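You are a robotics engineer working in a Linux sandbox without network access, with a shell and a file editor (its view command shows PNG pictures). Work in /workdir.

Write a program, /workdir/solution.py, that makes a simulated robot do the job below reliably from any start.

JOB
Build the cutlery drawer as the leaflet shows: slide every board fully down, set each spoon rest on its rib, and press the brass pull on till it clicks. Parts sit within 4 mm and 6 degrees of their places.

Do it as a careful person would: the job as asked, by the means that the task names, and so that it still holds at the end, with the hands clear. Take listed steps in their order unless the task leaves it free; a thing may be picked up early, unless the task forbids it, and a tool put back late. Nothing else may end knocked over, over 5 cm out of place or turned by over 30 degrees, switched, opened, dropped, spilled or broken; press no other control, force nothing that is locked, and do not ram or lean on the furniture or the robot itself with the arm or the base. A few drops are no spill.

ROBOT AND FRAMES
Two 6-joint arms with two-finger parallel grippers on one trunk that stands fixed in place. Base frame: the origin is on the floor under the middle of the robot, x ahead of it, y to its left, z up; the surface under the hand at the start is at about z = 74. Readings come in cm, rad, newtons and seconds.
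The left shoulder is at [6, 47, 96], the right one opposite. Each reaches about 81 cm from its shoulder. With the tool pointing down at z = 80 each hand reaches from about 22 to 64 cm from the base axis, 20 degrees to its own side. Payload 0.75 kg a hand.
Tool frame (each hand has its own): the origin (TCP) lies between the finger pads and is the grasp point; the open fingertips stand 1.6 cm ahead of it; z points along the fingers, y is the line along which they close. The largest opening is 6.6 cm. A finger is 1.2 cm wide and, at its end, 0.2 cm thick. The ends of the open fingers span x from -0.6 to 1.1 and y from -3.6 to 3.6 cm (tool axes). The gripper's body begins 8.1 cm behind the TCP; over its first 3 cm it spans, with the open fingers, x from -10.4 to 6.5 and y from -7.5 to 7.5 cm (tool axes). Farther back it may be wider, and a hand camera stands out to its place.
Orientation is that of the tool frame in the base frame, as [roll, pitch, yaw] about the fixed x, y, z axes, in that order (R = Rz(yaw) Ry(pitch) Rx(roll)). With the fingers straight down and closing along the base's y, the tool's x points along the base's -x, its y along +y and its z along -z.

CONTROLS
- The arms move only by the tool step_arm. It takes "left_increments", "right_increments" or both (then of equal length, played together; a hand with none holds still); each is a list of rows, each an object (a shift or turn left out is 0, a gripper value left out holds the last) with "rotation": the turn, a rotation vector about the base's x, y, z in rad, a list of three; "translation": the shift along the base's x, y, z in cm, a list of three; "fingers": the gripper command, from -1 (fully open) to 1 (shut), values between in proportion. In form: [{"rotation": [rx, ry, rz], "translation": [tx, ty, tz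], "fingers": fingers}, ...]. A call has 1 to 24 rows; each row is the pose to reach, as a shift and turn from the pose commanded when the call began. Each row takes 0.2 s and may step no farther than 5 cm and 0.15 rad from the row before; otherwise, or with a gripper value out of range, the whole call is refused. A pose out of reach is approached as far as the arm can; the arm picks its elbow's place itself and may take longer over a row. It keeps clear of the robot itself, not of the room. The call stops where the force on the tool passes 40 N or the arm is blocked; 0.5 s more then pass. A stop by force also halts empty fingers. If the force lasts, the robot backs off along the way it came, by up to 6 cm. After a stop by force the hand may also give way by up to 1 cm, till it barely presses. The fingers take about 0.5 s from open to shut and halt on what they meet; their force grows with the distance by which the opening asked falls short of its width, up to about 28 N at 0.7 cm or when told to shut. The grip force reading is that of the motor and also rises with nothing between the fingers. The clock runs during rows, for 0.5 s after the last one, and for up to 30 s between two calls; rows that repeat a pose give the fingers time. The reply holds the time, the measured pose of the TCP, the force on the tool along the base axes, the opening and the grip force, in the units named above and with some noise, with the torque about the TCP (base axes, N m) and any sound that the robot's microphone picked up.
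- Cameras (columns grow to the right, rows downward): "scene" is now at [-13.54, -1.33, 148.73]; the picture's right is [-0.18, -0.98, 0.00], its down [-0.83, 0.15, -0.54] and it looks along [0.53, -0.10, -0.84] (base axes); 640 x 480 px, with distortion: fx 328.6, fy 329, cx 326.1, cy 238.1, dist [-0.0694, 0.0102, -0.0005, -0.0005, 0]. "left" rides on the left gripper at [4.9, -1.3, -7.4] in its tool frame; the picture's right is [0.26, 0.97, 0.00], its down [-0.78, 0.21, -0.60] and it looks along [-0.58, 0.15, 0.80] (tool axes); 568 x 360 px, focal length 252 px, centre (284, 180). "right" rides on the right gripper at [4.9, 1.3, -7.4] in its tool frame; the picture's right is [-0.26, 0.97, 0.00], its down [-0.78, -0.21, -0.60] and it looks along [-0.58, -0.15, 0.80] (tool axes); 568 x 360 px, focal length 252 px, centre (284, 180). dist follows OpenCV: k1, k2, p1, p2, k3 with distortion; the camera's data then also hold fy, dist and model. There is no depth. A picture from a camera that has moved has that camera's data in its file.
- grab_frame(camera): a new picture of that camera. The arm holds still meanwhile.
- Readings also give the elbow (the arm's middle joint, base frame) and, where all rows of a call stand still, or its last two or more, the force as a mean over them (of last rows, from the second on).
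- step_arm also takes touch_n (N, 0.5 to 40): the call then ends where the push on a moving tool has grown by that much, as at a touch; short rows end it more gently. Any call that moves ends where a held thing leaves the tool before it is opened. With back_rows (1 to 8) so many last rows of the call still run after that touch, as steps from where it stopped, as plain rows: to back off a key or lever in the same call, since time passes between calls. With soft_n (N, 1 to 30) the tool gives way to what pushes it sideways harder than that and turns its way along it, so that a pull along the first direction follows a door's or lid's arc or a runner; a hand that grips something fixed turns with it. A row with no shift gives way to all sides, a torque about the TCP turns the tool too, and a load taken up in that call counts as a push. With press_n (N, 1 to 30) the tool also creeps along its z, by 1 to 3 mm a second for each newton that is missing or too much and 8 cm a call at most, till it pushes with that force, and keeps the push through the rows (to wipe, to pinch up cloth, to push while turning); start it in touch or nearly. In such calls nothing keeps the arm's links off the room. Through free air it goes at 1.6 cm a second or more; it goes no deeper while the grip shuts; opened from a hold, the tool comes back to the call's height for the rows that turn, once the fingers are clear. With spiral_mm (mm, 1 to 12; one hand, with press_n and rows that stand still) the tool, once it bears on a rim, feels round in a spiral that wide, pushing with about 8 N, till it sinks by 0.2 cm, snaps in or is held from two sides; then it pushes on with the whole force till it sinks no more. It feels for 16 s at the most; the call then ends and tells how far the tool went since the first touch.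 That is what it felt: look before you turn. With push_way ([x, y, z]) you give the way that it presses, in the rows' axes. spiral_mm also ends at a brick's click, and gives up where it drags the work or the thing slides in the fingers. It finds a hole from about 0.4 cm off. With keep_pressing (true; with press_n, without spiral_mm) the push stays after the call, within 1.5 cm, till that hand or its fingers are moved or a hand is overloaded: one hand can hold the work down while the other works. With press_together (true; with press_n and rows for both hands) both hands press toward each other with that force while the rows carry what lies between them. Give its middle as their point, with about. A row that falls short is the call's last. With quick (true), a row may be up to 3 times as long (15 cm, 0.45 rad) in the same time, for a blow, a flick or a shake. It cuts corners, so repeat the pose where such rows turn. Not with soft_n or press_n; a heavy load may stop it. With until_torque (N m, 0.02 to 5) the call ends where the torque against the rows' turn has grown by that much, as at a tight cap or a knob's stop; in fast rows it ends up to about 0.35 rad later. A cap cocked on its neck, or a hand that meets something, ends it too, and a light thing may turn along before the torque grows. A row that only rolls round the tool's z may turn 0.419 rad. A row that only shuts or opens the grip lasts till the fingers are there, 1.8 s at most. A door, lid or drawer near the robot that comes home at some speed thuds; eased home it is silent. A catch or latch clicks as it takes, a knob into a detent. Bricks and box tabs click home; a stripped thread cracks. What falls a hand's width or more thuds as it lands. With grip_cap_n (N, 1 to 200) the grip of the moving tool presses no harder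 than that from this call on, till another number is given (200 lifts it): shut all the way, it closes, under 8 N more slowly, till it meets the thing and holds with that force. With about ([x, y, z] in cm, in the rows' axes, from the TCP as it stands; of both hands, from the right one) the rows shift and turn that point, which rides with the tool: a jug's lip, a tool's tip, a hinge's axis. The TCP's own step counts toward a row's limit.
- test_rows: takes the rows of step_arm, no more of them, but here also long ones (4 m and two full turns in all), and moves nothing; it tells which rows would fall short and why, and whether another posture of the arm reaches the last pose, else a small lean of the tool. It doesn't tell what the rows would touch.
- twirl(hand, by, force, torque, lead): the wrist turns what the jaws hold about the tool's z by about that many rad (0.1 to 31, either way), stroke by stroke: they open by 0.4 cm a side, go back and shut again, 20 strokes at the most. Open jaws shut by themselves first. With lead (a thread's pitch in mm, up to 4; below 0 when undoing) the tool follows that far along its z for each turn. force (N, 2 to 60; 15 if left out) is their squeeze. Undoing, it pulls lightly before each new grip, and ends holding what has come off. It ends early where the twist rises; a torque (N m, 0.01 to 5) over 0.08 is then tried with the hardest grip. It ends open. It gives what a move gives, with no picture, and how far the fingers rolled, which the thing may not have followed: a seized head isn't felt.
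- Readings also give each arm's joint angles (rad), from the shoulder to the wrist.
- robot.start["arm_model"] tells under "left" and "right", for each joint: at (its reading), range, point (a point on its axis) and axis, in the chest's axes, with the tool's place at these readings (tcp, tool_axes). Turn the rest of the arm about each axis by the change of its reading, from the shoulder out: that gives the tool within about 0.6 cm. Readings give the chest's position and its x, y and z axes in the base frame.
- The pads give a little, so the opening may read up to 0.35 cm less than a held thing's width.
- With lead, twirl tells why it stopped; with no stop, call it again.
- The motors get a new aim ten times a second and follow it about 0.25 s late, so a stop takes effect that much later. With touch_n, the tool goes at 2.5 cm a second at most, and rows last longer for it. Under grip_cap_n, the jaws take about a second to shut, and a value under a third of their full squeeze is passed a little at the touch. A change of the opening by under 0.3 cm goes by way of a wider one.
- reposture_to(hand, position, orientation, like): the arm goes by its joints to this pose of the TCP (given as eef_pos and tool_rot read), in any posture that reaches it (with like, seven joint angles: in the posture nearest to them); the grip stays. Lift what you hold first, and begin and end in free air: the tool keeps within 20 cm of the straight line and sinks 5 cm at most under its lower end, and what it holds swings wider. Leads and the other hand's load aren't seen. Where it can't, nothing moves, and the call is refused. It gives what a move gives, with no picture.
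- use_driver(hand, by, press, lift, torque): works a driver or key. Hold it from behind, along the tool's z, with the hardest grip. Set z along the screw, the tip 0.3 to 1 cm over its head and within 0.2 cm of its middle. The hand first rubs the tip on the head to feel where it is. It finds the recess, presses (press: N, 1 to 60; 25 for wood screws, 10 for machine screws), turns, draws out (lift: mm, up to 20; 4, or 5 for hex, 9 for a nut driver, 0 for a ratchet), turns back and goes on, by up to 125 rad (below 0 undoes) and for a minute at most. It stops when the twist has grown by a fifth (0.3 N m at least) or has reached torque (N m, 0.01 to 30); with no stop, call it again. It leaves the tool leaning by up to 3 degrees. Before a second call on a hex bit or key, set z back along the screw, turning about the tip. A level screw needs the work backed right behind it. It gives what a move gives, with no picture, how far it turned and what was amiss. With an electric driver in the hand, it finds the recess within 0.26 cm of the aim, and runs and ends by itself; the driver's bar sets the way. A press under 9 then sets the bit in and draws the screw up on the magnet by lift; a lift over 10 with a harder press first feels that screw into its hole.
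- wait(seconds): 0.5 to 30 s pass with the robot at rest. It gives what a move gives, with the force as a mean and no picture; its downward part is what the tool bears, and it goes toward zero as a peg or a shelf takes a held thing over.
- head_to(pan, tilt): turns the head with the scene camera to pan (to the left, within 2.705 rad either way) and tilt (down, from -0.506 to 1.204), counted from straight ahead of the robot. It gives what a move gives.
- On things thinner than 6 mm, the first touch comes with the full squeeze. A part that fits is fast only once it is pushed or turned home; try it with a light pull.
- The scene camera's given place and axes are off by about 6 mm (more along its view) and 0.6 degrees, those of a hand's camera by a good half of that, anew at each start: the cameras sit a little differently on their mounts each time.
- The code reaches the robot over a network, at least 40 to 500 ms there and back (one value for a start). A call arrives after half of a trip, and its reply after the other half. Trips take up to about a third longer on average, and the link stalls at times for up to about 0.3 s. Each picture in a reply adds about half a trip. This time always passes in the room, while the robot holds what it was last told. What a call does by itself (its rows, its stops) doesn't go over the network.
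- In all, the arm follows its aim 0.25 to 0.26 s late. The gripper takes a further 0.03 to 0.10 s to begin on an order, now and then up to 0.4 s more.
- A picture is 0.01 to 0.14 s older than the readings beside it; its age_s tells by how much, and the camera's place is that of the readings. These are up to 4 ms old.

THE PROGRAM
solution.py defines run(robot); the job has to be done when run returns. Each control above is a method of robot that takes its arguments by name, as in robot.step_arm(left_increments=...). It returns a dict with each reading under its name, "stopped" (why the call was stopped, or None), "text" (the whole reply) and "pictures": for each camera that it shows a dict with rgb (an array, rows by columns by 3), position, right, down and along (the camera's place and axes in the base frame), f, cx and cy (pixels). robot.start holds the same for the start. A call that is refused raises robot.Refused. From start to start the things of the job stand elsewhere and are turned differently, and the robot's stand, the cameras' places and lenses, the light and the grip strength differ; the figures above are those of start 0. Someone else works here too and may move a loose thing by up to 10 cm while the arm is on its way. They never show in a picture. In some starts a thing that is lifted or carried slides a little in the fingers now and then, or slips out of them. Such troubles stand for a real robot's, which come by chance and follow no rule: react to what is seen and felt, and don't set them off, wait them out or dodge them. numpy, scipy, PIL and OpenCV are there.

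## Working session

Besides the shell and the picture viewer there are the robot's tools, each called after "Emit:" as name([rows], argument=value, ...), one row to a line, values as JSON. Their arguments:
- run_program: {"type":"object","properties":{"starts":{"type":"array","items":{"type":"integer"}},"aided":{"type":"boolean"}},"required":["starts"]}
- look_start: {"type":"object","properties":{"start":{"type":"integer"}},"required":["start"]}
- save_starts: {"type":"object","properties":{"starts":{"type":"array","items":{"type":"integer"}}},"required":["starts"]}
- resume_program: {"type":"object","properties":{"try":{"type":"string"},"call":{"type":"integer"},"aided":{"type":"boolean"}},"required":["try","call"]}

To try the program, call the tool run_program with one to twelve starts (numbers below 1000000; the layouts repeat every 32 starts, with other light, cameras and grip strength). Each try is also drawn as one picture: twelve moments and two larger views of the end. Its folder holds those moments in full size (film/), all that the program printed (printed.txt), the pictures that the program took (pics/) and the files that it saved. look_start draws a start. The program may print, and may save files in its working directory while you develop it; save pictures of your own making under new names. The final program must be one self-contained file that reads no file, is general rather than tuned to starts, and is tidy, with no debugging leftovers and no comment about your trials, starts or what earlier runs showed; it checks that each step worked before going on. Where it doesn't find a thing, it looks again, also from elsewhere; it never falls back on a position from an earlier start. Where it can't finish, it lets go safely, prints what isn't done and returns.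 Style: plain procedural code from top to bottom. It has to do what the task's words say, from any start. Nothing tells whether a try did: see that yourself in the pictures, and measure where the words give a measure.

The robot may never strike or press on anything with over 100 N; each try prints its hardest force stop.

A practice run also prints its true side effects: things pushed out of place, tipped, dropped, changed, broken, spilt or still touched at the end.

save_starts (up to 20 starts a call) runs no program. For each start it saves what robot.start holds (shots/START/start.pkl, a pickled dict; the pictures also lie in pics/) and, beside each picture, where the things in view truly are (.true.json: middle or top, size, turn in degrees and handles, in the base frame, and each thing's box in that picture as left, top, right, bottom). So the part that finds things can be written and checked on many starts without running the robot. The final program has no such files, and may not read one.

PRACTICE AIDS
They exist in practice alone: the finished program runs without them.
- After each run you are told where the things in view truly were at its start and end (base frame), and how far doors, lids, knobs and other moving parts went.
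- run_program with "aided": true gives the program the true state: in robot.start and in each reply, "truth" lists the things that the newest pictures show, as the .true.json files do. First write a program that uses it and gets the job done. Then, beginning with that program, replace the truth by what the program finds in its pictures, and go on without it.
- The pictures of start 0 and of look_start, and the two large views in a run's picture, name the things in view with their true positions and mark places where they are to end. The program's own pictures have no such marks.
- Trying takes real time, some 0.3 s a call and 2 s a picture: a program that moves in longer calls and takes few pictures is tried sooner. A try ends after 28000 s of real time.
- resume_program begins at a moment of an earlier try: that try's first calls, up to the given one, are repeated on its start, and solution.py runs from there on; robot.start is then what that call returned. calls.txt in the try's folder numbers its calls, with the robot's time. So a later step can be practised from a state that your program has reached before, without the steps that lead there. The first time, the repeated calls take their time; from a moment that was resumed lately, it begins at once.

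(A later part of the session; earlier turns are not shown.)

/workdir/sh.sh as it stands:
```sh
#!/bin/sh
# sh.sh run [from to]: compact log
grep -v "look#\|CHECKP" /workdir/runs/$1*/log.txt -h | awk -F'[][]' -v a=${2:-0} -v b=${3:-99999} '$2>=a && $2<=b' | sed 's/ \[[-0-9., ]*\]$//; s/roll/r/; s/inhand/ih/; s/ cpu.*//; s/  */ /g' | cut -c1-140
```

```bash
cd /workdir; cat src/f_motion.py src/dev.py exp.py src/e_track.py src/j_survey.py
```

```text
# ------------------------------------------------------------------ room to move
# Hands, arms and loads are sets of spheres (x, y, z, radius); the things are boxes.

def hand_spheres(hand, opening):
    spheres = [(5.9, 1.5 * MIRROR[hand], -8, 1.7)] + [(x, 0, -12.6, 3.0) for x in (-4, -6.3, -8.6)]
    spheres += [(x, y, -9.5, 1.8) for x in (-1.1, 1.3) for y in np.linspace(-6, 6, 6)]
    spheres += [(0, 0, z, 3.7) for z in (-13, -17, -21)]
    for back in (0.15, 0.5, 0.95, 1.5, 2.2, 3.0, 4.0, 5.2, 6.6, 8.2):
        radius = 0.1 + 0.17 * back
        for x in np.linspace(radius - 0.35 - 0.33 * min(back, 7), 0.8 + 0.21 * back - radius, 3):
            spheres += [(x, s * (opening / 2 + 0.09 * back + radius), 1.62 - back, radius) for s in (-1, 1)]
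    return np.array(spheres)


def moved(T, spheres):
    """The spheres at one or many poses."""
    points = spheres[:, :3] @ np.swapaxes(T[..., :3, :3], -1, -2) + T[..., None, :3, 3]
    return np.concatenate([points, np.broadcast_to(spheres[:, 3:], points.shape[:-1] + (1,))], -1)


def arm_spheres(hand, joints):
    """Spheres of the arm, the hand and what it holds, for a list of postures."""
    riding, load = hand_spheres(hand, W.opening[hand]), W.held[hand]
    if load:
        riding = np.vstack([riding, np.pad(carry(load.T, load.shape.outline), ((0, 0), (0, 1)))])
    tool, elbow, wrist = [np.array(x) for x in zip(*[links(hand, q)[:3] for q in joints])]
    limbs = [a + (elbow - a) * share for a in (wrist, shoulder(hand)) for share in np.linspace(0.15, 1, 6)]
    return np.concatenate([moved(tool, riding), np.pad(np.stack(limbs, 1), ((0, 0), (0, 0), (0, 1)), constant_values=4.5)], 1)


def box_distance(points, low, high):
    beyond = np.maximum(low - points, points - high)
    return np.sqrt((np.maximum(beyond, 0) ** 2).sum(-1)) + np.minimum(beyond.max(-1), 0)


def obstacles(but=()):
    standing = [thing for thing in W.things if thing not in but and thing not in W.held.values()]
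    return [(thing.shape, place(thing)) for thing in standing] + [(PLATE, np.eye(4)), (MAST, np.eye(4))]


def room(spheres, things, floor=TABLE_Z):
    """For each set of spheres, its least distance from the table and from the things."""
    points, radius = spheres[..., :3], spheres[..., 3]
    gap = points[..., 2] - floor
    for shape, T in things:
        local = (points - T[:3, 3]) @ T[:3, :3]
        distance = box_distance(local, shape.low, shape.high)
        near = distance - radius < 3
        distance[near] = box_distance(local[near][:, None], shape.boxes[:, :, 0], shape.boxes[:, :, 1]).min(1)
        gap = np.minimum(gap, distance)
    return (gap - radius).min(-1)


def apart(spheres, others):
    """For each set of spheres, its least distance from the others; an arm's place is less sure than a thing's."""
    others = others[(others[:, 3] > 1) | (np.arange(len(others)) % 3 == 0)]
    return np.array([(cdist(s[:, :3], others[:, :3]) - s[:, 3:] - others[:, 3]).min() for s in spheres]) - 1.5


def arm_room(hand, joints):
    spheres, other = arm_spheres(hand, joints), OTHER[hand]
    return np.minimum(room(spheres, obstacles()), apart(spheres, arm_spheres(other, [true_joints(other)])[0]))


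# ------------------------------------------------------------------ moving

def finger_command(opening):
    return float(np.clip(1 - opening / 3.3, -1, 1))


def step(hand, rows, **options):
    read(W.robot.step_arm(**{hand + '_increments': rows}, **options))
    return not W.reply['stopped'] and 'out of reach' not in W.reply['text']


def send(hand, aims, opening=None, **options):
    """Commands the tool through these poses, a row or more for each. Tells whether it ran to the end."""
    poses = [W.aim[hand]]
    for T in aims:
        start, way = poses[-1], offset(poses[-1], T)
        count = int(max(np.linalg.norm(way[:3]) / 4.5, np.linalg.norm(way[3:]) / 0.135)) + 1
        poses += [between(start, T, (k + 1) / count) for k in range(count)]
    poses = poses[1:]
    while poses:
        start, rows = W.aim[hand], []
        for T in poses[:24]:
            turn = rotvec(T[:3, :3] @ start[:3, :3].T)
            if np.linalg.norm(turn) > 1.5:
                break
            rows.append({'translation': (T[:3, 3] - start[:3, 3]).tolist(), 'rotation': turn.tolist()})
            if opening is not None:
                rows[-1]['fingers'] = finger_command(opening)
        if not step(hand, rows, **options):
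            W.aim[hand] = tool_at(hand, W.q[hand] + W.friction[hand][:, 0])
            return False
        W.aim[hand], poses = poses[len(rows) - 1], poses[len(rows):]
    return True


def learn_friction(hand, behind, direction, distance):
    """Takes in by how much the joints that have just moved are behind their commands."""
    drift = np.stack([np.full(6, 0.015), DEAD_BAND / 4], 1) ** 2 * (distance + 0.005)
    cov, H = W.friction_cov[hand] + drift[:, None] * np.eye(2), np.stack([np.abs(direction), direction], 1)
    reach = (cov @ H[:, :, None])[..., 0]
    gain = reach / ((reach * H).sum(1) + 0.0015 ** 2)[:, None]
    W.friction[hand] += gain * np.clip(behind - (W.friction[hand] * H).sum(1), -0.03, 0.03)[:, None]
    W.friction[hand][:, 1] = W.friction[hand][:, 1].clip(DEAD_BAND / 3, DEAD_BAND * 2)
    W.friction_cov[hand] = cov - gain[:, :, None] * reach[:, None]


def drive(hand, path, opening=None, free=True):
    """Leads the joints along the path, with commands that allow for their sag and friction; in free air it learns these.

    Small steps of the command are followed only roughly, so it ends with a twitch of the last joint. After that
    the big joints are relieved, or they would creep on."""
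    (sag, band), start, path = W.friction[hand].T, W.q[hand], np.array(path) - W.arm[hand].T
    path = np.vstack([path, path[-1], path[-1] + [0, 0, 0, 0, 0, 0.03], path[-1]])
    lead, commands = np.zeros(6), []
    for before, goal in zip(np.vstack([start, path]), path):
        lead = np.clip(lead + 6 * (goal - before), -band, band)
        commands.append(goal + sag + lead)
    if not send(hand, [tool_at(hand, q) for q in commands + [commands[-1] - lead * [1, 1, 1, 0, 0, 0]]], opening):
        return False
    gone = W.q[hand] - start
    direction = np.where(np.abs(lead) > 0.95 * band, np.sign(lead), np.sign(gone) * (np.abs(gone) > 0.003))
    learn_friction(hand, commands[-1] - W.q[hand], direction * free, np.linalg.norm(gone))
    return True


def paced(hand, corners, pace):
    """Postures, one a row, along straight joint moves between the corners, easing in and out."""
    dense = np.vstack([np.linspace(a, b, 12, endpoint=False) for a, b in zip(corners, corners[1:])] + [corners[-1]])
    tools = [tool_at(hand, q) for q in dense]
    steps = np.array([offset(a, b) for a, b in zip(tools, tools[1:])])
    length = np.r_[0, np.cumsum(np.max([np.linalg.norm(steps[:, :3], axis=1) / 4, np.linalg.norm(steps[:, 3:], axis=1) / 0.125,
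                                        np.abs(np.diff(dense, axis=0)).max(1) / 0.14], 0) + 1e-9)]
    count = int(length[-1] / pace) + 3
    speed = np.minimum(np.minimum(np.arange(count) + 1, count - np.arange(count)), 3.0)
    return np.array([np.interp(np.cumsum(speed) / speed.sum() * length[-1], length, joint) for joint in dense.T]).T


def raised(q, angle):
    return np.clip(q + angle * np.array([0, -1, 0, 0, np.cos(q[3]), 0]), JOINT_LOW, JOINT_HIGH)


def above(hand, T, height):
    """A posture with the hand about this high over T."""
    straight = max([z for z in np.linspace(0, height, 8) if joints_for(hand, shift(z=z) @ T)[1] > 0], default=0)
    return raised(joints_for(hand, shift(z=straight) @ T)[0], (height - straight) / 50)


def in_the_clear(hand, postures, ends):
    """Which postures keep their distance; near the ends of a way they need not keep more than these do."""
    needed = np.min([np.abs(postures - q).max(1) * 6 + gap - 0.3 for q, gap in ends], 0)
    return arm_room(hand, postures) > np.minimum(needed, 2.5)


def route(hand, goal):
    """Corners of a joint path to the goal that keeps clear of everything, or None."""
    start = true_joints(hand)
    ends = list(zip((start, goal), arm_room(hand, [start, goal])))
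    if ends[1][1] < 0:
        return None
    stops = [raised(q, angle) for q in (start, goal) for angle in (0.1, 0.25, 0.45)] + [PARKED]
    stops += [above(hand, tool_at(hand, q), height) for q in (start, goal) for height in (4, 9)]
    for q in (start, goal, (start + goal) / 2):
        stops += [raised(q + W.random.normal(size=6) * [0.25, 0.15, 0.3, 0.2, 0.3, 0.5], 0.2) for _ in range(14)]
    stops = np.array(stops)
    stops = np.vstack([start, goal, stops[in_the_clear(hand, stops, ends)]])
    length, tested = cdist(stops, stops, w=[2, 3, 2, 1, 1, 0.5]) + 0.1, set()
    for _ in range(120):
        before, path = dijkstra(length, indices=0, return_predecessors=True)[1], [1]
        while before[path[0]] >= 0:
            path.insert(0, before[path[0]])
        for leg in sorted(set(zip(path, path[1:])) - tested):
            if not in_the_clear(hand, paced(hand, stops[list(leg)], 0.5), ends).all():
                length[leg] = length[leg[::-1]] = 0
                break
            tested.add(leg)
        else:
            return stops[path] if len(path) > 1 else None
    return None


def travel(hand, goal, opening=None):
    """Takes the arm to a posture, sending the other one away if it is in the way."""
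    if np.abs(goal - true_joints(hand)).max() < 0.03:
        return True
    corners, other = route(hand, goal), OTHER[hand]
    if corners is None and not W.held[other] and route(other, PARKED) is not None:
        park(other)
        corners = route(hand, goal)
    return corners is not None and drive(hand, paced(hand, corners, 0.75 if W.held[hand] else 1.0), opening)


def park(hand):
    """Takes the arm out of the way. There the robot is told the pose outright, so that its command is known exactly."""
    if np.abs(PARKED - true_joints(hand)).max() > 0.1 and travel(hand, PARKED):
        T = tool_at(hand, PARKED)
        angles = np.array([np.arctan2(T[2, 1], T[2, 2]), -np.arcsin(T[2, 0]), yaw_of(T)])
        read(W.robot.reposture_to(hand=hand, position=T[:3, 3].tolist(), orientation=angles.tolist(),
                                  like=np.insert(PARKED, 2, 0).tolist()))
        W.aim[hand], W.friction[hand][:, 0] = T, SAG


def joints_to(hand, frame, T, q=None):
    """The posture, near the present one, that brings the hand or what it holds to T."""
    return joints_near(hand, T @ inv(place_in(frame, W.arm[hand])), true_joints(hand) if q is None else q)


def line(hand, frame, T, stride):
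    """Postures that take the hand or what it holds straight to T, by about stride a row."""
    start, path = place(frame), [true_joints(hand)]
    way = offset(start, T)
    count = int(max(np.linalg.norm(way[:3]), 20 * np.linalg.norm(way[3:])) / stride) + 1
    for k in range(count):
        path.append(joints_to(hand, frame, between(start, T, (k + 1) / count), path[-1]))
    return path[1:]


def glide(hand, frame, T, stride=1.0, opening=None, free=True):
    return drive(hand, line(hand, frame, T, stride), opening, free)


def settle(hand, frame, T, tolerance, tries=4):
    """Brings the hand or what it holds to T within the tolerance. Where it can, it uses the wrist, which sticks least."""
    for _ in range(tries):
        now, q = place(frame), true_joints(hand)
        miss = offset(now, T) / tolerance
        if np.abs(miss).max() < 1:
            return True
        J = np.kron(np.eye(2), now[:3, :3].T) @ joint_twists(hand, q, now[:3, 3]) / tolerance[:, None]
        turn = np.linalg.lstsq(J[:, 3:], miss, rcond=None)[0]
        if np.abs(miss - J[:, 3:] @ turn).max() < 0.85:
            drive(hand, [q + np.r_[0, 0, 0, turn]])
        else:
            drive(hand, line(hand, frame, T, 0.5))
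    return np.abs(offset(place(frame), T) / tolerance).max() < 1


def set_fingers(hand, opening):
    step(hand, [{'fingers': finger_command(opening)}] * 2)




# ================================================================== DEV
import pickle, time, json, os, sys, traceback
np.set_printoptions(precision=2,suppress=True,linewidth=170)
def overlay(view,wanted=None,scale=2,gap=3):
    view.T=place(W.camera[view.name]); im=cv2.resize(np.clip(view.image[:,:,::-1],0,255).astype(np.uint8),None,fx=scale,fy=scale,interpolation=cv2.INTER_CUBIC)
    S=edge_samples(view,bodies(),wanted or (W.things+([W.hand[view.name]] if view.name in HANDS else [])),gap)
    if len(S.uv):
        ok=attraction(*edge_profiles(view,S,3),1.3)[0][:,6]>0.25
        for (u,v),o in zip(S.uv,ok): cv2.circle(im,(int(round(((u+.5)*scale-.5)*16)),int(round(((v+.5)*scale-.5)*16))),9,(0,255,0) if o else (0,0,255),-1,cv2.LINE_AA,4)
    return im
NAMES={'drawer shell':'shell','grooved end board':'end board','long divider':'long divider','cross divider':'cross divider','spoon rest':'spoon rest','drawer front':'front','edge pull':'pull','drawer leaflet':'leaflet'}
def truth_pose(t):
    k=NAMES[t['name']]; yaw=np.radians(t['yaw']); sh=SHAPES[k]; c=t['centre']
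    if k in('end board','cross divider','spoon rest','front','pull'): yaw+=np.pi/2
    if k=='leaflet': return pose(rot_z(yaw)@LEAFLET_LEAN[:3,:3],c)@shift(z=-14.85)
    return pose(rot_z(yaw),c)@shift(*-sh.middle)
def layout_truth(s):
    th={}
    for c in ['scene','left','right']:
        for t in json.load(open(f'/workdir/shots/{s%32}/pics/000_{c}.true.json'))['things']: th[(t['name'],tuple(t['centre']))]=t
    return [t for t in th.values() if t['name'] in NAMES]
def add_thing(kind,parent,T,sigma):
    t=new_thing(kind); put(t,parent,T,sigma,upright=True); W.things.append(t); return t
def things_from_truth(s):
    T=layout_truth(s); x=[t for t in T if t['name']=='long divider'][0]['centre'][0]
    for t in T: add_thing(NAMES[t['name']],None,truth_pose(t),spread((.3,.3,.03),(.3,.3,1.5)))
    for k,p in (('left rack',(x,28.5)),('right rack',(x+3,-34.2)),('stand',(x-14,-32.2))): add_thing(k,None,flat(*p,0),spread((.3,.3,.03),(.1,.1,1)))
    W.shell=[t for t in W.things if t.kind=='shell'][0]; W.table_edge=x-20
def now(): return W.reply['time_s']
def P(*a): print(f'[{now():.0f}]',*a,file=open('log.txt','a') if getattr(W,'robot',None) and hasattr(W,'calls') else sys.stdout)
def mm(x): return '['+' '.join(f'{v:.1f}' for v in np.r_[x[:3]*10,np.degrees(x[3:])])+']'
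def dump():
    d={k:v for k,v in vars(W).items() if k not in('robot','reply')}; d['reply']={k:v for k,v in W.reply.items() if k not in('pictures',)}; return d
def save(tag):
    pickle.dump(dump(),open(f'ck_{tag}.pkl','wb')); P('CHECKPOINT',tag,'call',W.calls)
def load(f,robot=None):
    vars(W).clear(); vars(W).update(pickle.load(open(f,'rb'))); W.robot=robot and counted(robot)
    for t in W.things: t.shape=SHAPES[t.kind]
def counted(robot):
    def wrap_(name):
        def f(**k):
            r=getattr(robot,name)(**k); W.calls+=1
            if 'truth' in r and r['truth']: W.truth=r['truth']['things'] if isinstance(r['truth'],dict) else r['truth']
< truncated lines 290-314 >
...   t=true_of(thing)
    return 'no truth' if t is None else f"err {(carry(place(thing),thing.shape.middle)-t['centre'])*10} yaw {np.degrees(wrap(yaw_of(place(thing))-yaw_of(truth_pose(t)))):.1f} tilt {t['tilt']}"
def traced(name):
    f=globals()[name]
    def g(*a,**k):
        t=time.process_time(); r=f(*a,**k); P(name,*[x if isinstance(x,str) else getattr(x,'kind','') for x in a],'->',r if isinstance(r,(bool,np.bool_,int,np.integer,str)) or r is None else type(r).__name__,f'cpu {time.process_time()-t:.1f}'); return r
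    globals()[name]=g
def start_number(): return int(os.getcwd().split('start')[-1].split('_')[0])
def dev_begin(robot):
    begin(robot); W.calls=0; W.robot=counted(robot)
def state(tag,way):
    part=way.part; h=part.shape.high[0]; e=(carry(inv(seat_pose(way))@place(part),[(-h,0,0),(h,0,0)])-[(-h,0,0),(h,0,0)])*10
    o=offset(inv(way.grip),place_in(part,W.hand[way.hand]))
    P(tag,f'x {misfit(way)[0]*10:.1f} y {e[0,1]:.1f} {e[1,1]:.1f} z {e[0,2]:.1f} {e[1,2]:.1f} roll {np.degrees(misfit(way)[3]):.1f} inhand {np.degrees(o[4]):.1f} sh {part.share or 0:.2f}',W.reply[way.hand+'_force'])
_gauge=gauge
def gauge(way,*a,**k):
    _gauge(way,*a,**k); state(' '+sys._getframe(1).f_code.co_name+'<'+sys._getframe(2).f_code.co_name[:9],way)
def true_in_shell(thing):
    t,s=true_of(thing),true_of(W.shell)
    return 'no truth' if t is None or s is None else f"true in shell {carry(inv(truth_pose(s)),t['centre'])} tilt {t['tilt']} est {carry(place_in(thing,W.shell),thing.shape.middle)}"
for n in ('pick','slide_shell','better_shell_path','bring','enter','put_in','leave','set_down','inspect','hunt','find_again','calibrate_arm','press','way_aside','poke','make_room','make_sure','get_rid_of'): traced(n)
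def layout_err(thing,s):
    L=[truth_pose(t) for t in layout_truth(s) if NAMES[t['name']]==thing.kind]; T=place(thing)
    if not L: return '-'
    U=min(L,key=lambda U:np.linalg.norm((U-T)[:2,3])); a=np.degrees(wrap(yaw_of(T)-yaw_of(U)))
    if thing.kind=='spoon rest': a=(a+90)%180-90
    return '%.0f,%.0f,%.0f,%.0f°'%(*(T-U)[:3,3]*10,a)
_find=find
def find(thing,view,*a,**k):
    if hasattr(W,'calls') and view.name!='scene': pickle.dump((dump(),view.name,thing,a,k),open(f'find{W.calls:04d}.pkl','wb'))
    r=_find(thing,view,*a,**k); P('  find',view.name,thing.kind,f'{thing.share:.2f}/{thing.lead:.2f}',r,place(thing)[:2,3].round(0),layout_err(thing,getattr(W,'layout',None) or start_number()) if r else ''); return r
_fit_afresh=fit_afresh
def fit_afresh(view,wanted,e):
    if hasattr(W,'calls') and W.calls: pickle.dump((dump(),view.name,wanted),open(f'fresh{W.calls:04d}.pkl','wb'))
    r=_fit_afresh(view,wanted,e); P('  afresh',view.name,r,(W.arm[view.name].T*1000).round(0),W.q[view.name][3].round(1)); return r
def report():
    s=start_number()
    P(' '.join(t.kind[:2]+' '+layout_err(t,s) for t in W.things if t.kind in ('shell','front','pull','spoon rest')))
    P('missing',[t.kind for t in W.missing],'edge',W.table_edge,'offs',[(W.arm[h].T*1000).round(0) for h in HANDS])
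_survey,_fit_part,_sits,_begin,_slide,_run=survey,fit_part,sits,begin,slide_shell,run
def begin(robot):
    _begin(robot); W.calls=0; W.robot=counted(robot); W.t0=time.time()
def survey():
    ok=_survey(); report(); save('s'); return ok
def fit_part(way):
    P('WAY',way.part.kind,way.hand,way.seat,way.grip[:3,2:].T.ravel(),f'{way.value:.1f}','real',int(time.time()-W.t0)); W.way=way
    ok=_fit_part(way); save(str(sum(t.seat is not None for t in W.things))+('' if ok else f'f{W.setbacks}')); return ok
def sits(way):
    ok=_sits(way); P('SITS',ok,mm(misfit(way)),f'{way.part.share or 0:.2f}',true_in_shell(way.part) if hasattr(W,'truth') else ''); return ok
def slide_shell(path):
    ok=_slide(path); P('SHELL',place(W.shell)[:2,3].round(0),round(np.degrees(yaw_of(place(W.shell)))),'goal',path[-1][:2,3].round(0),round(np.degrees(yaw_of(path[-1])))); return ok
def run(robot):
    try: _run(robot)
    except Exception: P('CRASH',traceback.format_exc()); save('crash')
    P('END',[(k,s) for k,s,_ in open_jobs()])
# ------------------------------------------------------------------ following the things

FOUND, CLEAR = 0.52, 0.68      # share of its edges from which a thing counts as seen, and as seen well
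FIXED = ('left rack', 'right rack', 'stand', 'leaflet')
RESTING = spread((1, 1, 0.02), (0.1, 0.1, 5))


def new_thing(kind):
    thing = add_frame(None, np.eye(4), np.full(6, 1e-4), kind)
    vars(thing).update(seat=None, home=None, share=None, sure=True, fallen=False, moves=0)
    return thing


def movables():
    return [thing for thing in W.things if thing.kind not in FIXED]


def in_shell():
    return [W.shell] + [thing for thing in W.things if thing.parent is W.shell]


def allow_motion(thing, amount):
    """Allows for a motion of the thing: by an amount of 1 as from a touch, by 3 as from a push or a slide."""
    play = min(amount, 1)
    if thing in W.held.values():
        sigma = spread((0.07 * amount ** 2, 0.01 * play, 0.12 * amount ** 2), (0.25 * play, 3 * amount, 0.12 * play))
        loosen(thing, sigma, inv(thing.T) @ shift(z=1.35))
        loosen(thing.parent, play * spread(0.015, 0.1), shift(z=-15))
    elif thing.seat is not None:
        half = thing.shape.high[0]
        fade(thing, thing.home, np.sqrt(1 - play ** 2), spread((0.13, 0.05, 0.02), (0.5, 1 / half, 3 / half)))
    elif thing.kind not in FIXED:
        loosen(thing, amount * RESTING / 2, upright=True)


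def match(view, wanted):
    """Fits the things to a picture, with more freedom where they or the camera have moved. Tells whether it fitted."""
    start, best, weak = snapshot(), None, []
    for freedom, shaken in ((0, False), (1, False), (0, True), (3, False), (3, True)):
        if best and (freedom and not weak or shaken and (best.mean > CLEAR or view.name not in HANDS)):
            continue
        restore(start)
        for thing in weak:
            allow_motion(thing, freedom)
        if shaken:
            at = W.arm[view.name].at
            W.cov[at, at] += np.diag(JOINT_OFFSETS / 2) ** 2
        shares, mean = fit(view, wanted)
        score = sum(share or 0 for share in shares) + mean - 0.05 * np.sqrt(freedom) * (1 + len(weak)) - 0.15 * shaken
        if best is None or score > best.score:
            best = SimpleNamespace(score=score, shares=shares, mean=mean, state=snapshot())
        poor = [thing for thing, share in zip(wanted, best.shares) if thing.seat is None and thing is not W.held.get(view.name)
                and share is not None and share < (FOUND + 0.08 if freedom else CLEAR)]
        weak += [thing for thing in poor if thing not in weak]
        if not poor and best.mean > CLEAR:
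            break
    restore(best.state)
    for thing, share in zip(wanted, best.shares):
        thing.share = share
    if any(thing.share is not None and thing.share < FOUND - 0.1 * (thing not in weak) for thing in wanted):
        restore(start)
        seen = [thing for thing in wanted if is_seen(thing)]
        best.mean = fit(view, seen)[1] if seen else 0
    view.mean = best.mean
    if best.mean < FOUND + 0.08:
        restore(start)
        for thing in wanted:
            thing.share = thing.share and min(thing.share, FOUND - 0.01)
    return best.mean >= FOUND + 0.08


def look(camera, wanted=None):
    wanted = wanted or movables()
    for thing in wanted:
        allow_motion(thing, 0.05)
    return match(take_view(camera), wanted)


def is_seen(thing):
    return (thing.share or 0) >= FOUND


def fit_afresh(view, wanted, enough):
    """The best of several fits, for a camera whose pose is hardly known. Tells whether it has been taken."""
    start, results = snapshot(), []
    for _ in range(8):
        restore(start)
        results.append((fit(view, wanted)[1], snapshot()))
        if results[-1][0] > enough + 0.12:
            break
    share, state = max(results, key=lambda result: result[0])
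    restore(state if share > enough else start)
    return share > enough


# ------------------------------------------------------------------ getting to know the scene

WHOLE_TABLE = (20, 76, -68, 46)
FIRM = (0.03, 0.2)             # play in height and lean of what stands right on the table


def aim_head(pan, tilt):
    W.robot.head_to(pan=pan, tilt=tilt)
    picture = W.robot.grab_frame(camera='scene')['pictures']['scene']
    put(W.camera['scene'], None, camera_pose(picture), SCENE_MOUNT)
    return make_view('scene', picture['rgb'])


def list_things():
    W.shell = new_thing('shell')
    W.missing = [W.shell]
    for kind, slots in RACK_SLOTS.items():
        W.missing.append(new_thing(kind))
        for board, y in slots:
            put(new_thing(board), W.missing[-1], shift(0, y, 0.6), spread((0.3, 0.06, 0.03), (1, 0.1, 0.3)))
    W.missing += [new_thing(kind) for kind in ['leaflet', 'front', 'pull'] + ['spoon rest'] * 4 + ['stand']]


def search(thing, view, area=WHOLE_TABLE, least=0.6):
    """Searches a picture for a thing, in the ways in which it may stand or lie."""
    kind = thing.kind
    if kind in RACK_SLOTS:
        return find(thing, view, headings(12, 3), (30, 62, 8, 50) if kind == 'left rack' else (30, 62, -55, -12), FIRM, 0.5)
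    if kind == 'leaflet':
        return find(thing, view, [T @ LEAFLET_LEAN for T in headings(36, 3, -90)], (58, 84, -24, 18), (0.3, 2), 0.45)
    if kind == 'stand':
        return find(thing, view, headings(30, 10), (20, 45, -45, -20), FIRM, 0.62)
    play = (1, 6) if thing.fallen else {'shell': FIRM, 'spoon rest': FIRM, 'pull': (0.5, 3)}.get(kind, (0.4, 1))
    found = find(thing, view, resting(kind, thing.fallen), area, play, 0.45 if kind == 'shell' else least)
    thing.sure = found and kind in ('shell', 'spoon rest') and not thing.fallen and thing.share > 0.7 and thing.lead > 0.05
    return found


def peer(hand, point, distances, liking, margin=3):
    """Takes a picture of a point from the clear posture that is liked best."""
    joints = viewpoints(hand, np.array([point]), distances, 200)
    joints = joints[arm_room(hand, joints) > margin] if len(joints) else joints
    for q in sorted(joints, key=liking, reverse=True)[:4]:
        if travel(hand, q, 6.6):
            return take_view(hand)
    return None


def hand_near(point):
    hand = 'left' if point[1] > 0 else 'right'
    return OTHER[hand] if W.held[hand] else hand


def eye_at(hand, q):
    return (tool_at(hand, q) @ W.camera[hand].T)[:3, 3]


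def calibrate_arm(hand):
    """Finds the offsets of an arm's joints from looks at the things, with the forearm rolled this way and that."""
    wanted, done = [thing for thing in movables() if thing.sure or thing is W.shell], 0
    point = place(W.shell)[:3, 3] * [1, 0.5, 1] - [0, 10 * MIRROR[hand], 0]

    def liking(q):
        return np.log(1 + len(edges_in_view(hand, q, wanted)[2].uv)) - abs(q[3] - (0, 1, -1)[done])

    for _ in range(7):
        view = peer(hand, point, (30, 44), liking, 7)
        done += view is not None and fit_afresh(view, wanted, 0.66)
        if done == 3:
            break
    park(hand)
    return done > 0


def inspect(thing):
    """Looks at a thing from close by, till it is clear that it is there and which way round it stands."""
    hand, votes = hand_near(place(thing)[:3, 3]), []
    for _ in range(5):
        T = place(thing)
        point, axis = carry(T, thing.shape.middle), T[:3, int(thing.shape.radius > 5)]

        def liking(q):
            sight = point - eye_at(hand, q)
            count = len(edges_in_view(hand, q, [thing])[2].uv)
            return np.log(1 + count) + 4 * min(abs(sight @ axis) / np.linalg.norm(sight), 0.8) + 0.25 * W.random.normal()

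        view = peer(hand, point, np.array([13, 22]) + thing.shape.radius, liking)
        if view is None:
            continue
        match(view, [other for other in movables() if other.sure])
        if not search(thing, view, around(point, 7), 0.65):
            return False
        votes.append((place(thing), thing.lead))
        if sum(lead if turned_apart(thing.kind, U, place(thing)) < 0.25 else -lead for U, lead in votes) > 0.11:
            break
    thing.sure = True
    return True


def in_sight(eye, points):
    far = np.linalg.norm(points - eye, axis=1)
    return cast(bodies(), eye, (points - eye) / far[:, None])[0] > far


def hunt(thing, last_seen):
    """Searches for a part with the hands' cameras: near where it was last seen, and where the head can't see."""
    points = np.pad(pixel_grid(W.table_edge - 2, -66, 72, 44, 2).reshape(-1, 2), ((0, 0), (0, 1)), constant_values=TABLE_Z + 1.2)
    points = points[room(np.pad(points, ((0, 0), (0, 1)))[:, None], obstacles(), 0) > 0]
    chance = np.where(in_sight(place(W.camera['scene'])[:3, 3], points), 0.1, 1)
    chance /= 1 + (np.linalg.norm(points - last_seen, axis=1) / 15) ** 2
    near = cdist(points, points, 'chebyshev') < 11
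    for _ in range(8):
        best = np.argmax(near @ chance)
        hand, spot = hand_near(points[best]), np.flatnonzero(near[best])
        view = peer(hand, points[best], np.array([24, 34]) + thing.shape.radius,
                    lambda q: in_sight(eye_at(hand, q), points[spot]) @ chance[spot])
        chance[spot] *= np.where(in_sight(eye_at(hand, true_joints(hand)), points[spot]), 0.05, 0.5)
        if view is not None:
            match(view, movables())
            if search(thing, view, around(points[best], 12), 0.65) and inspect(thing):
                return True
    return False


def find_again(thing):
    """Searches for a thing that isn't where it was taken to be."""
    last_seen = place(thing)[:3, 3]
    lose(thing)
    for hand in HANDS:
        park(hand)
    view = take_view('scene')
    match(view, movables())
    if any(search(thing, view, area) and inspect(thing) for area in (around(last_seen, 15), WHOLE_TABLE)):
        return True
    return hunt(thing, last_seen)


def survey():
    """Finds all the things and the errors of both arms. Tells whether the work can begin."""
    for hand in HANDS:
        fit_afresh(make_view(hand, W.robot.start['pictures'][hand]['rgb']), [W.hand[hand]], 0.78)
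    for hand in HANDS:
        park(hand)
    list_things()
    for pan, tilt in ((-0.15, 0.9), (0.1, 1.0), (-0.35, 1.0)):
        view = aim_head(pan, tilt)
        W.table_edge = table_edge(view)
        if movables():
            match(view, movables())
        for least in (0.75, 0.6):
            for thing in list(W.missing):
                search(thing, view, least=least if thing.kind == 'spoon rest' else 0.6)
        if not any(thing.kind in ('shell', *RACK_SLOTS) for thing in W.missing):
            break
    else:
        return False
    if not all([calibrate_arm(hand) for hand in HANDS]):
        return False
    for thing in [thing for thing in W.things if not thing.sure]:
        inspect(thing)
    for thing in [thing for thing in W.missing if thing.kind not in FIXED]:
        hunt(thing, np.array([45, -40, TABLE_Z]))
    return W.shell in W.things
```

```bash
cd /workdir; ./sh.sh 032_start104 | grep -v "^\[[0-9]*\]  *[a-z_]*<" | cut -c1-130 | head -120
```

```text
[0] afresh left True [0. 0. 0. 0. 0. 0.] 0.0
[0] afresh right True [0. 0. 0. 0. 0. 0.] 0.0
[10] find scene shell 0.58/0.10 True [52. -5.] 9,-3,0,-0°
[10] find scene left rack 0.84/0.12 True [50. 28.] -
[10] find scene right rack 0.69/0.12 True [ 53. -35.] -
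[10] find scene leaflet 0.69/0.12 True [77. 2.] -
[10] find scene front 0.74/0.04 True [ 54. -40.] 11,-10,-5,0°
[10] find scene pull 0.74/0.01 True [ 47. -49.] 7,-22,4,80°
[10] find scene spoon rest 0.81/0.01 True [ 59. -55.] 6,-6,0,-0°
[10] find scene spoon rest 0.78/0.05 True [ 38. -49.] 1,1,0,30°
[10] find scene spoon rest 0.72/0.01 False [0. 0.] 
[10] find scene spoon rest 0.74/0.02 False [0. 0.] 
[10] find scene stand 0.85/0.12 True [ 36. -32.] -
[10] find scene spoon rest 0.71/0.12 True [ 67. -49.] 4,-5,0,-16°
[10] find scene spoon rest 0.51/0.01 False [0. 0.] 
[45] afresh left True [ -7. 3. -5. -6. -31. 132.] -0.1
[61] afresh left True [ -6. 2. -5. 0. -23. 139.] 1.0
[77] afresh left True [ -3. 2. -3. -2. -24. 141.] -0.8
[87] calibrate_arm left -> True
[98] afresh right True [ -7. 6. -9. -11. 29. -3.] 0.0
[116] afresh right True [ -4. 8. -13. -16. 37. -2.] 0.9
[132] afresh right True [ -4. 4. -9. -17. 36. -1.] -0.9
[141] calibrate_arm right -> True
[148] find right shell 0.76/0.12 True [51. -5.] -0,-3,-0,-1°
[148] inspect shell -> True
[157] find right front 0.90/0.10 True [ 52. -39.] -5,-5,-0,-1°
[172] find right front 0.81/0.09 True [ 52. -39.] -5,-4,1,-2°
[172] inspect front -> True
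[187] find right pull 1.03/0.12 True [ 45. -47.] -6,-4,0,-0°
[187] inspect pull -> True
[198] find right spoon rest 0.86/0.12 True [ 58. -56.] -4,-8,0,-1°
[198] inspect spoon rest -> True
[210] find right spoon rest 0.56/0.05 False [0. 0.] 
[228] find right spoon rest 0.75/0.12 True [ 59. -45.] -5,-5,0,-0°
[241] find right spoon rest 0.83/0.12 True [ 59. -45.] -5,-5,-0,-1°
[241] inspect spoon rest -> True
[241] hunt spoon rest -> True
[241] sp -8,-0,-0,39° sp -5,-6,-0,-2° sh -0,-4,0,-1° fr -5,-5,0,-1° pu -6,-5,0,-0° sp -6,-7,0,-0° sp -5,-5,-0,-1°
[241] missing [] edge 27.5 offs [array([ 11., 4., -6., -2., -23., 141.]), array([ -5., 4., -7., -17., 35., -3.])]
[253] WAY end board left 1 [ 0.16 0. -0.99 -1.7 0. 4.18] 6.7 real 398
[268] pick -> True
[294] bring -> True
[307] enter -> True
[317] put_in -> True
[323] leave -> None
[323] SITS True [0.2 0.1 -0.5 -0.2 -0.2 -0.1] 0.73 true in shell [15.11 0. 3.91] tilt 0 est
[323] make_sure -> True
[338] better_shell_path -> tuple
[431] slide_shell -> False
[431] SHELL [45. -5.] 2 goal [41. -5.] -41
[444] find scene shell 0.65/0.12 True [46. -5.] -58,3,0,-88°
[453] find right shell 0.80/0.12 True [45. -5.] -59,4,-0,-88°
[453] inspect shell -> True
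[453] find_again shell -> True
[453] WAY end board left 0 [-0.16 0. -0.99 1.7 0. 4.18] 7.0 real 622
[474] pick -> True
[494] bring -> True
[507] enter -> True
[519] put_in -> True
[525] leave -> None
[525] SITS True [0.5 0.5 -0.3 -0.2 -0.0 0.1] 0.87 true in shell [-15.9 -0.04 4. ] tilt 0 est
[525] make_sure -> True
[539] WAY long divider left 2 [ 0.16 0. -0.99 -6. 0. 3.38] 6.4 real 689
[559] pick -> True
[577] bring -> True
[590] enter -> True
[604] put_in -> True
[609] leave -> None
[617] SITS True [0.5 2.0 -0.2 3.1 0.0 0.1] 0.87 true in shell [-0.3 5.41 3.3 ] tilt 0 est
[617] make_sure -> True
[635] better_shell_path -> tuple
[654] slide_shell -> False
[654] SHELL [45. -5.] 2 goal [41. -7.] -38
[667] find scene shell 0.68/0.12 True [45. -5.] -59,4,0,-88°
[676] find right shell 0.80/0.12 True [45. -5.] -59,4,0,-88°
[676] inspect shell -> True
[676] find_again shell -> True
[676] WAY long divider left 1 [ 0.45 0. -0.89 -6. 0. 3.23] 4.8 real 817
[700] pick -> True
[718] bring -> True
[737] enter -> True
[748] put_in -> True
[754] leave -> None
[761] SITS True [-0.2 0.6 -0.5 0.2 0.1 0.1] 0.90 true in shell [-0.29 -0.08 3.3 ] tilt 0 est
[761] make_sure -> True
[778] better_shell_path -> tuple
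[795] slide_shell -> False
[795] SHELL [45. -5.] 2 goal [40. -7.] -33
[808] find scene shell 0.73/0.12 True [45. -5.] -59,4,0,-88°
[819] find right shell 0.81/0.12 True [45. -5.] -59,4,0,-88°
[819] inspect shell -> True
[819] find_again shell -> True
[819] better_shell_path -> tuple
[838] slide_shell -> False
[838] SHELL [45. -5.] 2 goal [40. -7.] -33
[851] find scene shell 0.72/0.12 True [45. -5.] -59,4,0,-88°
[865] find right shell 0.84/0.12 True [45. -5.] -59,4,0,-88°
[865] inspect shell -> True
[865] find_again shell -> True
[865] better_shell_path -> tuple
[1069] slide_shell -> True
[1069] SHELL [ 36. -10.] -87 goal [ 36. -10.] -87
[1080] WAY long divider left 0 [ 0.31 0. -0.95 -6. 0. 3.32] 7.0 real 1242
[1099] pick -> True
[1141] bring -> True
[1169] enter -> True
[1195] enter -> True
[1233] enter -> True
[1250] put_in -> True
[1256] leave -> None
[1268] SITS True [-0.1 0.3 -0.5 0.6 -0.2 -0.0] 1.09 true in shell [-0.28 -5.49 3.3 ] tilt 0 est
[1268] make_sure -> True
[1284] WAY cross divider right 0 [ 0. 0. -1. -2.73 0. 3.6 ] 6.8 real 1452
[1298] pick -> True
[1322] bring -> True
[1335] enter -> True
[1363] put_in -> True
[1370] leave -> None
[1377] SITS True [0.4 -0.0 0.3 -0.4 -0.1 0.0] 0.86 true in shell [3.82 0.1 3.3 ] tilt 0 est
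[1377] make_sure -> True
```

```bash
cd /workdir; ./sh.sh 032_start104 1377 | grep -v "^\[[0-9]*\]  *[a-z_]*<" | grep -v "pick -> True\|bring -> True\|leave ->\|make_sure -> True" | cut -c1-130 | head -120; sed -n 44,75p src/dev.py
```

```text
[1377] SITS True [0.4 -0.0 0.3 -0.4 -0.1 0.0] 0.86 true in shell [3.82 0.1 3.3 ] tilt 0 est
[1391] better_shell_path -> tuple
[1420] slide_shell -> True
[1420] SHELL [ 34. -10.] -94 goal [ 34. -10.] -94
[1431] WAY cross divider right 1 [ 0. 0. -1. -2.73 0. 4.3 ] 5.4 real 1601
[1486] enter -> True
[1514] put_in -> True
[1534] SITS True [-0.1 0.1 0.2 -0.5 0.1 -0.1] 0.97 true in shell [ 9.22 -0.02 3.3 ] tilt 0 est
[1550] WAY spoon rest right 0 [ 0. 0. -1. 0. 0. 2.2] 7.0 real 1739
[1558] pick -> False
[1558] get_rid_of -> None
[1570] find scene spoon rest 0.90/0.12 True [ 38. -50.] -7,-3,0,4°
[1578] find right spoon rest 0.91/0.12 True [ 38. -50.] -6,-2,-0,-1°
[1578] inspect spoon rest -> True
[1578] find_again spoon rest -> True
[1578] WAY spoon rest right 1 [ 0. 0. -1. 0. 0. 2.2] 7.8 real 1769
[1671] put_in -> True
[1685] SITS True [-0.4 0.3 0.9 0.1 0.4 -0.0] 0.88 true in shell [-9.46 -2.8 2.2 ] tilt 0 est
[1704] WAY spoon rest right 0 [ 0. 0. -1. 0. 0. 2.2] 7.0 real 1899
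[1778] put_in -> True
[1793] SITS True [0.8 0.4 0.9 0.0 0.1 -0.2] 0.95 true in shell [-9.48 -8.11 2.2 ] tilt 0 est
[1806] WAY spoon rest right 2 [ 0.16 0. -0.99 0. 0. 2.18] 6.9 real 2004
[1883] put_in -> True
[1890] SITS True [0.2 0.4 1.3 -0.1 0.9 -0.4] 0.87 true in shell [-9.45 2.81 2.2 ] tilt 0 est
[1904] better_shell_path -> tuple
[1904] way_aside front -> SimpleNamespace
[1904] way_aside pull -> SimpleNamespace
[1904] way_aside spoon rest -> SimpleNamespace
[1904] better_shell_path -> tuple
[1904] better_shell_path -> tuple
[1904] way_aside spoon rest -> SimpleNamespace
[1904] better_shell_path -> tuple
[1952] set_down -> True
[1952] get_rid_of -> None
[1952] make_room -> True
[1963] better_shell_path -> tuple
[1963] WAY spoon rest right 3 [-0.16 0. -0.99 0. 0. 2.58] 5.6 real 2167
[2036] put_in -> True
[2042] SITS True [0.7 -0.3 1.2 -0.3 0.3 0.1] 0.84 true in shell [-9.43 8.12 2.2 ] tilt 0 est
[2060] WAY front right 0 [ 0. 0. -1. 0. 0. 7.2] 7.0 real 2267
[2204] put_in -> True
[2235] SITS False [-0.7 -0.4 6.8 1.8 -0.9 -0.6] 0.61 true in shell [17.9 -0.24 5.6 ] tilt 4 est
[2261] press right -> None
[2268] poke front -> None
[2283] SITS False [0.7 -0.9 12.3 -1.9 -3.1 0.0] 0.56 true in shell [17.89 -0.14 5.5 ] tilt 4 est
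[2300] STOP stopped in row 8 (right hand): the force on the tool passed its limit at 50 N (the readings are from after the stop); 
[2305] press right -> None
[2312] poke front -> None
[2312] SITS False [0.7 -1.3 12.2 -2.8 -3.1 -0.0] 0.54 true in shell [17.79 -0.15 5.5 ] tilt 4 est
[2312] make_sure -> False
[2333] WAY front right 0 [ 0.16 0. -0.99 0. 0. 7.18] 7.3 real 2604
[2354] bring -> False
[2358] get_rid_of -> None
[2363] find scene front 0.43/0.05 False [ 33. -26.] 
[2363] find scene front 0.59/0.02 False [ 33. -26.] 
[2385] find right front 0.50/0.08 False [ 33. -26.] 
[2394] find right front 0.29/0.01 False [ 33. -26.] 
[2413] find right front 0.50/0.06 False [ 33. -26.] 
[2424] find right front 0.58/0.08 False [ 33. -26.] 
[2435] find left front 0.51/0.02 False [ 33. -26.] 
[2447] find right front 0.31/0.01 False [ 33. -26.] 
[2462] find right front 0.37/0.00 False [ 33. -26.] 
[2471] find left front 0.55/0.01 False [ 33. -26.] 
[2471] hunt front -> False
[2471] find_again front -> False
[2489] END [('front', [0]), ('pull', [0])]
            r=getattr(robot,name)(**k); W.calls+=1
            if 'truth' in r and r['truth']: W.truth=r['truth']['things'] if isinstance(r['truth'],dict) else r['truth']
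            if name=='grab_frame': W.rgb=r['pictures'][k['camera']]['rgb']
            if name=='step_arm' and (r['stopped'] or 'out of reach' in r['text']): P('STOP',r['stopped'],[l for l in r['text'].split('\n') if 'reach' in l])
            if 'heard' in r['text']: P('SOUND',[l for l in r['text'].split('\n') if 'heard' in l],r.get('heard'))
            return r
        return f
    return SimpleNamespace(start=robot.start,Refused=robot.Refused,**{n:wrap_(n) for n in('step_arm','grab_frame','head_to','wait','test_rows','reposture_to')})
SHORT={'shell':'S','end board':'E','long divider':'L','cross divider':'C','spoon rest':'r','front':'F','pull':'P'}
_match=match
def match(view,wanted):
    if hasattr(W,'calls'):
        d=dump(); d['things_wanted']=wanted; d['camera_name']=view.name
        for t in W.things: t.shape=None
        pickle.dump(d,open(f'look{W.calls:04d}.pkl','wb'))
        for t in W.things: t.shape=SHAPES[t.kind]
    lost=_match(view,wanted)
    if hasattr(W,'calls'):
        P(f'  look#{W.calls}',view.name,' '.join(f'{SHORT.get(t.kind,t.kind)}{t.share*100:.0f}' for t in wanted if t.share is not None),f's{getattr(view,"surprise",0):.1f} m{view.mean*100:.0f}','' if lost else 'REJECT')
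    return lost
def relook(f):
    load(f); return make_view(W.camera_name,W.rgb),W.things_wanted
def true_of(thing):
    c=carry(place(thing),thing.shape.middle); L=[t for t in getattr(W,'truth',[]) if NAMES.get(t['name'])==thing.kind]
    return min(L,key=lambda t:np.linalg.norm(c-t['centre'])) if L else None
def true_err(thing):
    t=true_of(thing)
    return 'no truth' if t is None else f"err {(carry(place(thing),thing.shape.middle)-t['centre'])*10} yaw {np.degrees(wrap(yaw_of(place(thing))-yaw_of(truth_pose(t)))):.1f} tilt {t['tilt']}"
def traced(name):
    f=globals()[name]
    def g(*a,**k):
        t=time.process_time(); r=f(*a,**k); P(name,*[x if isinstance(x,str) else getattr(x,'kind','') for x in a],'->',r if isinstance(r,(bool,np.bool_,int,np.integer,str)) or r is None else type(r).__name__,f'cpu {time.process_time()-t:.1f}'); return r
```

```bash
cd /workdir; ./sh.sh 032_start104 2060 2360 | cut -c1-120; echo; ./sh.sh 032_start8 | grep -n "WAY\|SHELL\|STOP\|SITS\|END\|SOUND" | cut -c1-120
```

```text
[2060] WAY front right 0 [ 0. 0. -1. 0. 0. 7.2] 7.0 real 2267
[2074] pick -> True
[2092] bring<g x 0.7 y -5.9 -7.8 z 106.9 111.2 r 0.2 ih -0.4 sh 0.96
[2115] view_afresh<bring x -1.4 y -9.4 -9.1 z 43.3 41.1 r -0.9 ih -0.7 sh 0.99
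[2115] bring -> True
[2118] put_front<put_in x -1.9 y 0.3 0.3 z 39.6 38.4 r 0.1 ih -0.6 sh 0.97
[2130] sink<put_front x -0.1 y 1.6 0.6 z 21.9 23.3 r 0.9 ih -0.9 sh 0.99
[2134] put_front<put_in x 1.4 y 1.1 -0.4 z 5.1 19.5 r 0.2 ih -3.4 sh 0.88
[2140] withdraw<put_in x -4.6 y -2.0 -4.3 z 45.9 55.8 r -0.6 ih -3.4 sh 0.28
[2152] view_afresh<put_in x 4.6 y -23.1 -15.0 z -2.8 16.8 r -0.4 ih -5.4 sh 0.68
[2163] hover<put_in x 5.9 y -33.1 -28.8 z -3.2 13.5 r -0.3 ih -8.9 sh 0.61
[2172] hover<put_in x 3.8 y -3.7 -4.5 z 43.6 46.2 r 0.4 ih -8.9 sh 0.51
[2179] hover<put_in x -0.3 y -9.1 -8.9 z 44.1 43.6 r 0.0 ih -8.9 sh 0.10
[2184] put_front<put_in x 3.4 y 0.9 -2.6 z 40.5 41.4 r -0.1 ih -8.9 sh 0.51
[2198] sink<put_front x 5.3 y 2.0 -1.1 z 24.6 24.7 r 0.6 ih -8.9 sh 0.51
[2204] put_front<put_in x 7.0 y 0.7 -4.4 z 0.5 3.3 r 0.2 ih -8.9 sh 0.51
[2204] put_in -> True
[2213] leave -> None
[2235] SITS False [-0.7 -0.4 6.8 1.8 -0.9 -0.6] 0.61 true in shell [17.9 -0.24 5.6 ] tilt 4 est
[2261] press right -> None
[2268] poke front -> None
[2283] SITS False [0.7 -0.9 12.3 -1.9 -3.1 0.0] 0.56 true in shell [17.89 -0.14 5.5 ] tilt 4 est
[2300] STOP stopped in row 8 (right hand): the force on the tool passed its limit at 50 N (the readings are from after t
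[2305] press right -> None
[2312] poke front -> None
[2312] SITS False [0.7 -1.3 12.2 -2.8 -3.1 -0.0] 0.54 true in shell [17.79 -0.15 5.5 ] tilt 4 est
[2312] make_sure -> False
[2333] WAY front right 0 [ 0.16 0. -0.99 0. 0. 7.18] 7.3 real 2604
[2350] pick -> True
[2354] bring -> False
[2358] get_rid_of -> None

40:[197] WAY end board left 1 [ 0.16 0. -0.99 -1.7 0. 4.18] 6.7 real 359
51:[261] SITS True [0.3 0.2 -0.3 0.4 0.2 0.3] 0.73 true in shell [15.11 -0.1 3.91] tilt 0 est
55:[374] SHELL [40. -3.] -41 goal [40. -3.] -41
56:[382] WAY end board left 0 [ 0. 0. -1. -1.7 0. 4.2] 6.9 real 565
67:[448] SITS True [0.3 -0.1 -0.3 -0.3 0.1 -0.2] 0.81 true in shell [-15.88 0.11 3.91] tilt 0 est
69:[460] WAY long divider left 1 [ 0.16 0. -0.99 -3. 0. 3.38] 6.6 real 633
80:[530] SITS True [-0.7 0.3 -0.2 0.2 0.1 0.1] 0.78 true in shell [-0.49 -0.03 3.3 ] tilt 0 est
82:[545] WAY long divider left 2 [ 0.16 0. -0.99 -3. 0. 3.38] 6.6 real 709
94:[620] SITS True [0.7 -0.1 -0.2 0.3 -0.0 -0.0] 0.77 true in shell [-0.32 5.41 3.3 ] tilt 0 est
96:[634] WAY long divider left 0 [ 0.16 0. -0.99 -6. 0. 3.38] 6.4 real 787
110:[718] SITS True [-0.8 -0.2 -0.1 -0.3 0.1 0.2] 0.79 true in shell [-0.44 -5.43 3.3 ] tilt 0 est
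112:[736] WAY cross divider right 0 [ 0. 0. -1. -2.73 0. 3.6 ] 6.8 real 877
124:[835] SITS True [0.8 0.1 -0.0 0.3 0.1 0.1] 0.84 true in shell [3.85 0.16 3.3 ] tilt 1 est
126:[848] WAY cross divider right 1 [ 0. 0. -1. 2.73 0. 3.6 ] 6.7 real 987
139:[959] SITS True [-0.3 0.6 0.1 1.3 0.1 0.1] 1.04 true in shell [9.24 0.21 3.3 ] tilt 0 est
141:[973] WAY spoon rest right 0 [ 0. 0. -1. 0. 0. 2.2] 7.0 real 1122
148:[1004] WAY spoon rest right 1 [ 0. 0. -1. 0. 0. 2.2] 7.4 real 1151
158:[1104] SITS True [1.4 0.0 0.7 0.0 0.1 -0.2] 0.93 true in shell [-9.39 -2.6 2.2 ] tilt 0 est
160:[1116] WAY spoon rest right 0 [ 0. 0. -1. 0. 0. 2.2] 7.0 real 1253
171:[1203] SITS True [0.6 0.0 0.8 -0.1 0.0 0.3] 0.78 true in shell [-9.35 -8.14 2.2 ] tilt 0 est
175:[1253] SHELL [ 37. -11.] -74 goal [ 37. -11.] -74
176:[1263] WAY spoon rest right 2 [ 0.16 0. -0.99 0. 0. 2.58] 6.1 real 1409
211:[1520] SITS True [0.8 -0.0 0.8 -0.1 -0.4 -0.7] 0.89 true in shell [-9.36 2.87 2.2 ] tilt 0 est
226:[1599] WAY spoon rest right 3 [-0.16 0. -0.99 0. 0. 2.58] 5.3 real 1856
236:[1698] SITS True [-0.3 -0.3 1.3 0.1 -0.5 -0.1] 0.86 true in shell [-9.4 8.21 2.2 ] tilt 0 est
238:[1711] WAY front right 0 [ 0. 0. -1. 0. 0. 7.2] 7.0 real 1982
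291:[2032] STOP stopped in row 11 (right hand): the force on the tool passed its limit at 40 N (the readings are from af
298:[2066] STOP stopped in row 10 (right hand): the force on the tool passed its limit at 42 N (the readings are from af
305:[2096] STOP stopped in row 10 (right hand): the force on the tool passed its limit at 40 N (the readings are from af
312:[2131] STOP stopped in row 9 (right hand): the force on the tool passed its limit at 40 N (the readings are from aft
318:[2156] STOP stopped in row 10 (right hand): the force on the tool passed its limit at 40 N (the readings are from af
325:[2199] WAY front right 0 [ 0. 0. -1. 0. 0. 7.2] 7.3 real 2640
342:[2324] SITS False [0.2 1.1 2.2 2.0 0.7 -0.0] 0.62 true in shell [17.91 0.07 4.5 ] tilt 2 est
345:[2355] SITS False [0.0 0.2 2.5 0.2 0.9 -0.2] 0.86 true in shell [17.91 0.07 4.5 ] tilt 1 est
348:[2386] SITS False [0.1 -0.2 2.5 -0.2 0.9 -0.2] 0.86 true in shell [17.91 0.07 4.5 ] tilt 1 est
350:[2402] WAY front right 0 [ 0. 0. -1. 0. 0. 7.2] 6.7 real 2864
360:[2469] SITS False [0.1 -0.2 2.8 -0.0 0.9 0.1] 0.95 true in shell [17.91 0.07 4.5 ] tilt 1 est
363:[2521] SITS False [-0.0 0.5 2.5 0.2 1.1 0.1] 0.86 true in shell [17.91 0.07 4.5 ] tilt 1 est
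366:[2549] SITS False [0.0 -0.2 2.6 -0.6 1.0 0.0] 0.87 true in shell [17.91 0.07 4.5 ] tilt 1 est
368:[2567] WAY front right 0 [ 0. 0. -1. 3. 0. 7.2] 7.6 real 3016
378:[2641] SITS False [0.2 -0.7 2.6 -0.6 1.0 -0.0] 0.93 true in shell [17.88 -0.02 4.5 ] tilt 1 est
381:[2673] SITS False [0.2 -0.5 2.5 -0.7 0.8 0.1] 0.86 true in shell [17.91 0.07 4.5 ] tilt 1 est
384:[2696] SITS False [0.3 -0.7 2.6 -1.3 0.7 -0.0] 0.86 true in shell [17.91 0.07 4.5 ] tilt 2 est
386:[2715] WAY front right 0 [ 0.31 0. -0.95 0. 0. 7.82] 7.5 real 3163
396:[2780] SITS False [0.1 0.5 2.7 0.5 1.0 -0.1] 0.96 true in shell [17.81 0.1 4.5 ] tilt 1 est
399:[2814] SITS False [0.1 0.4 2.5 0.1 0.9 -0.1] 0.88 true in shell [17.81 0.1 4.5 ] tilt 1 est
400:[2826] STOP stopped in row 10 (right hand): the force on the tool passed its limit at 43 N (the readings are from af
403:[2838] SITS False [0.1 0.2 2.5 -0.3 0.9 -0.2] 0.87 true in shell [17.81 0.1 4.5 ] tilt 1 est
405:[2854] WAY front right 0 [ 0. 0. -1. 3. 0. 7.2] 7.9 real 3300
406:[2865] STOP stopped in row 13 (right hand): the held thing left the tool; the commanded pose is now the measured one
433:[3123] END [('front', [0]), ('pull', [0])]
```

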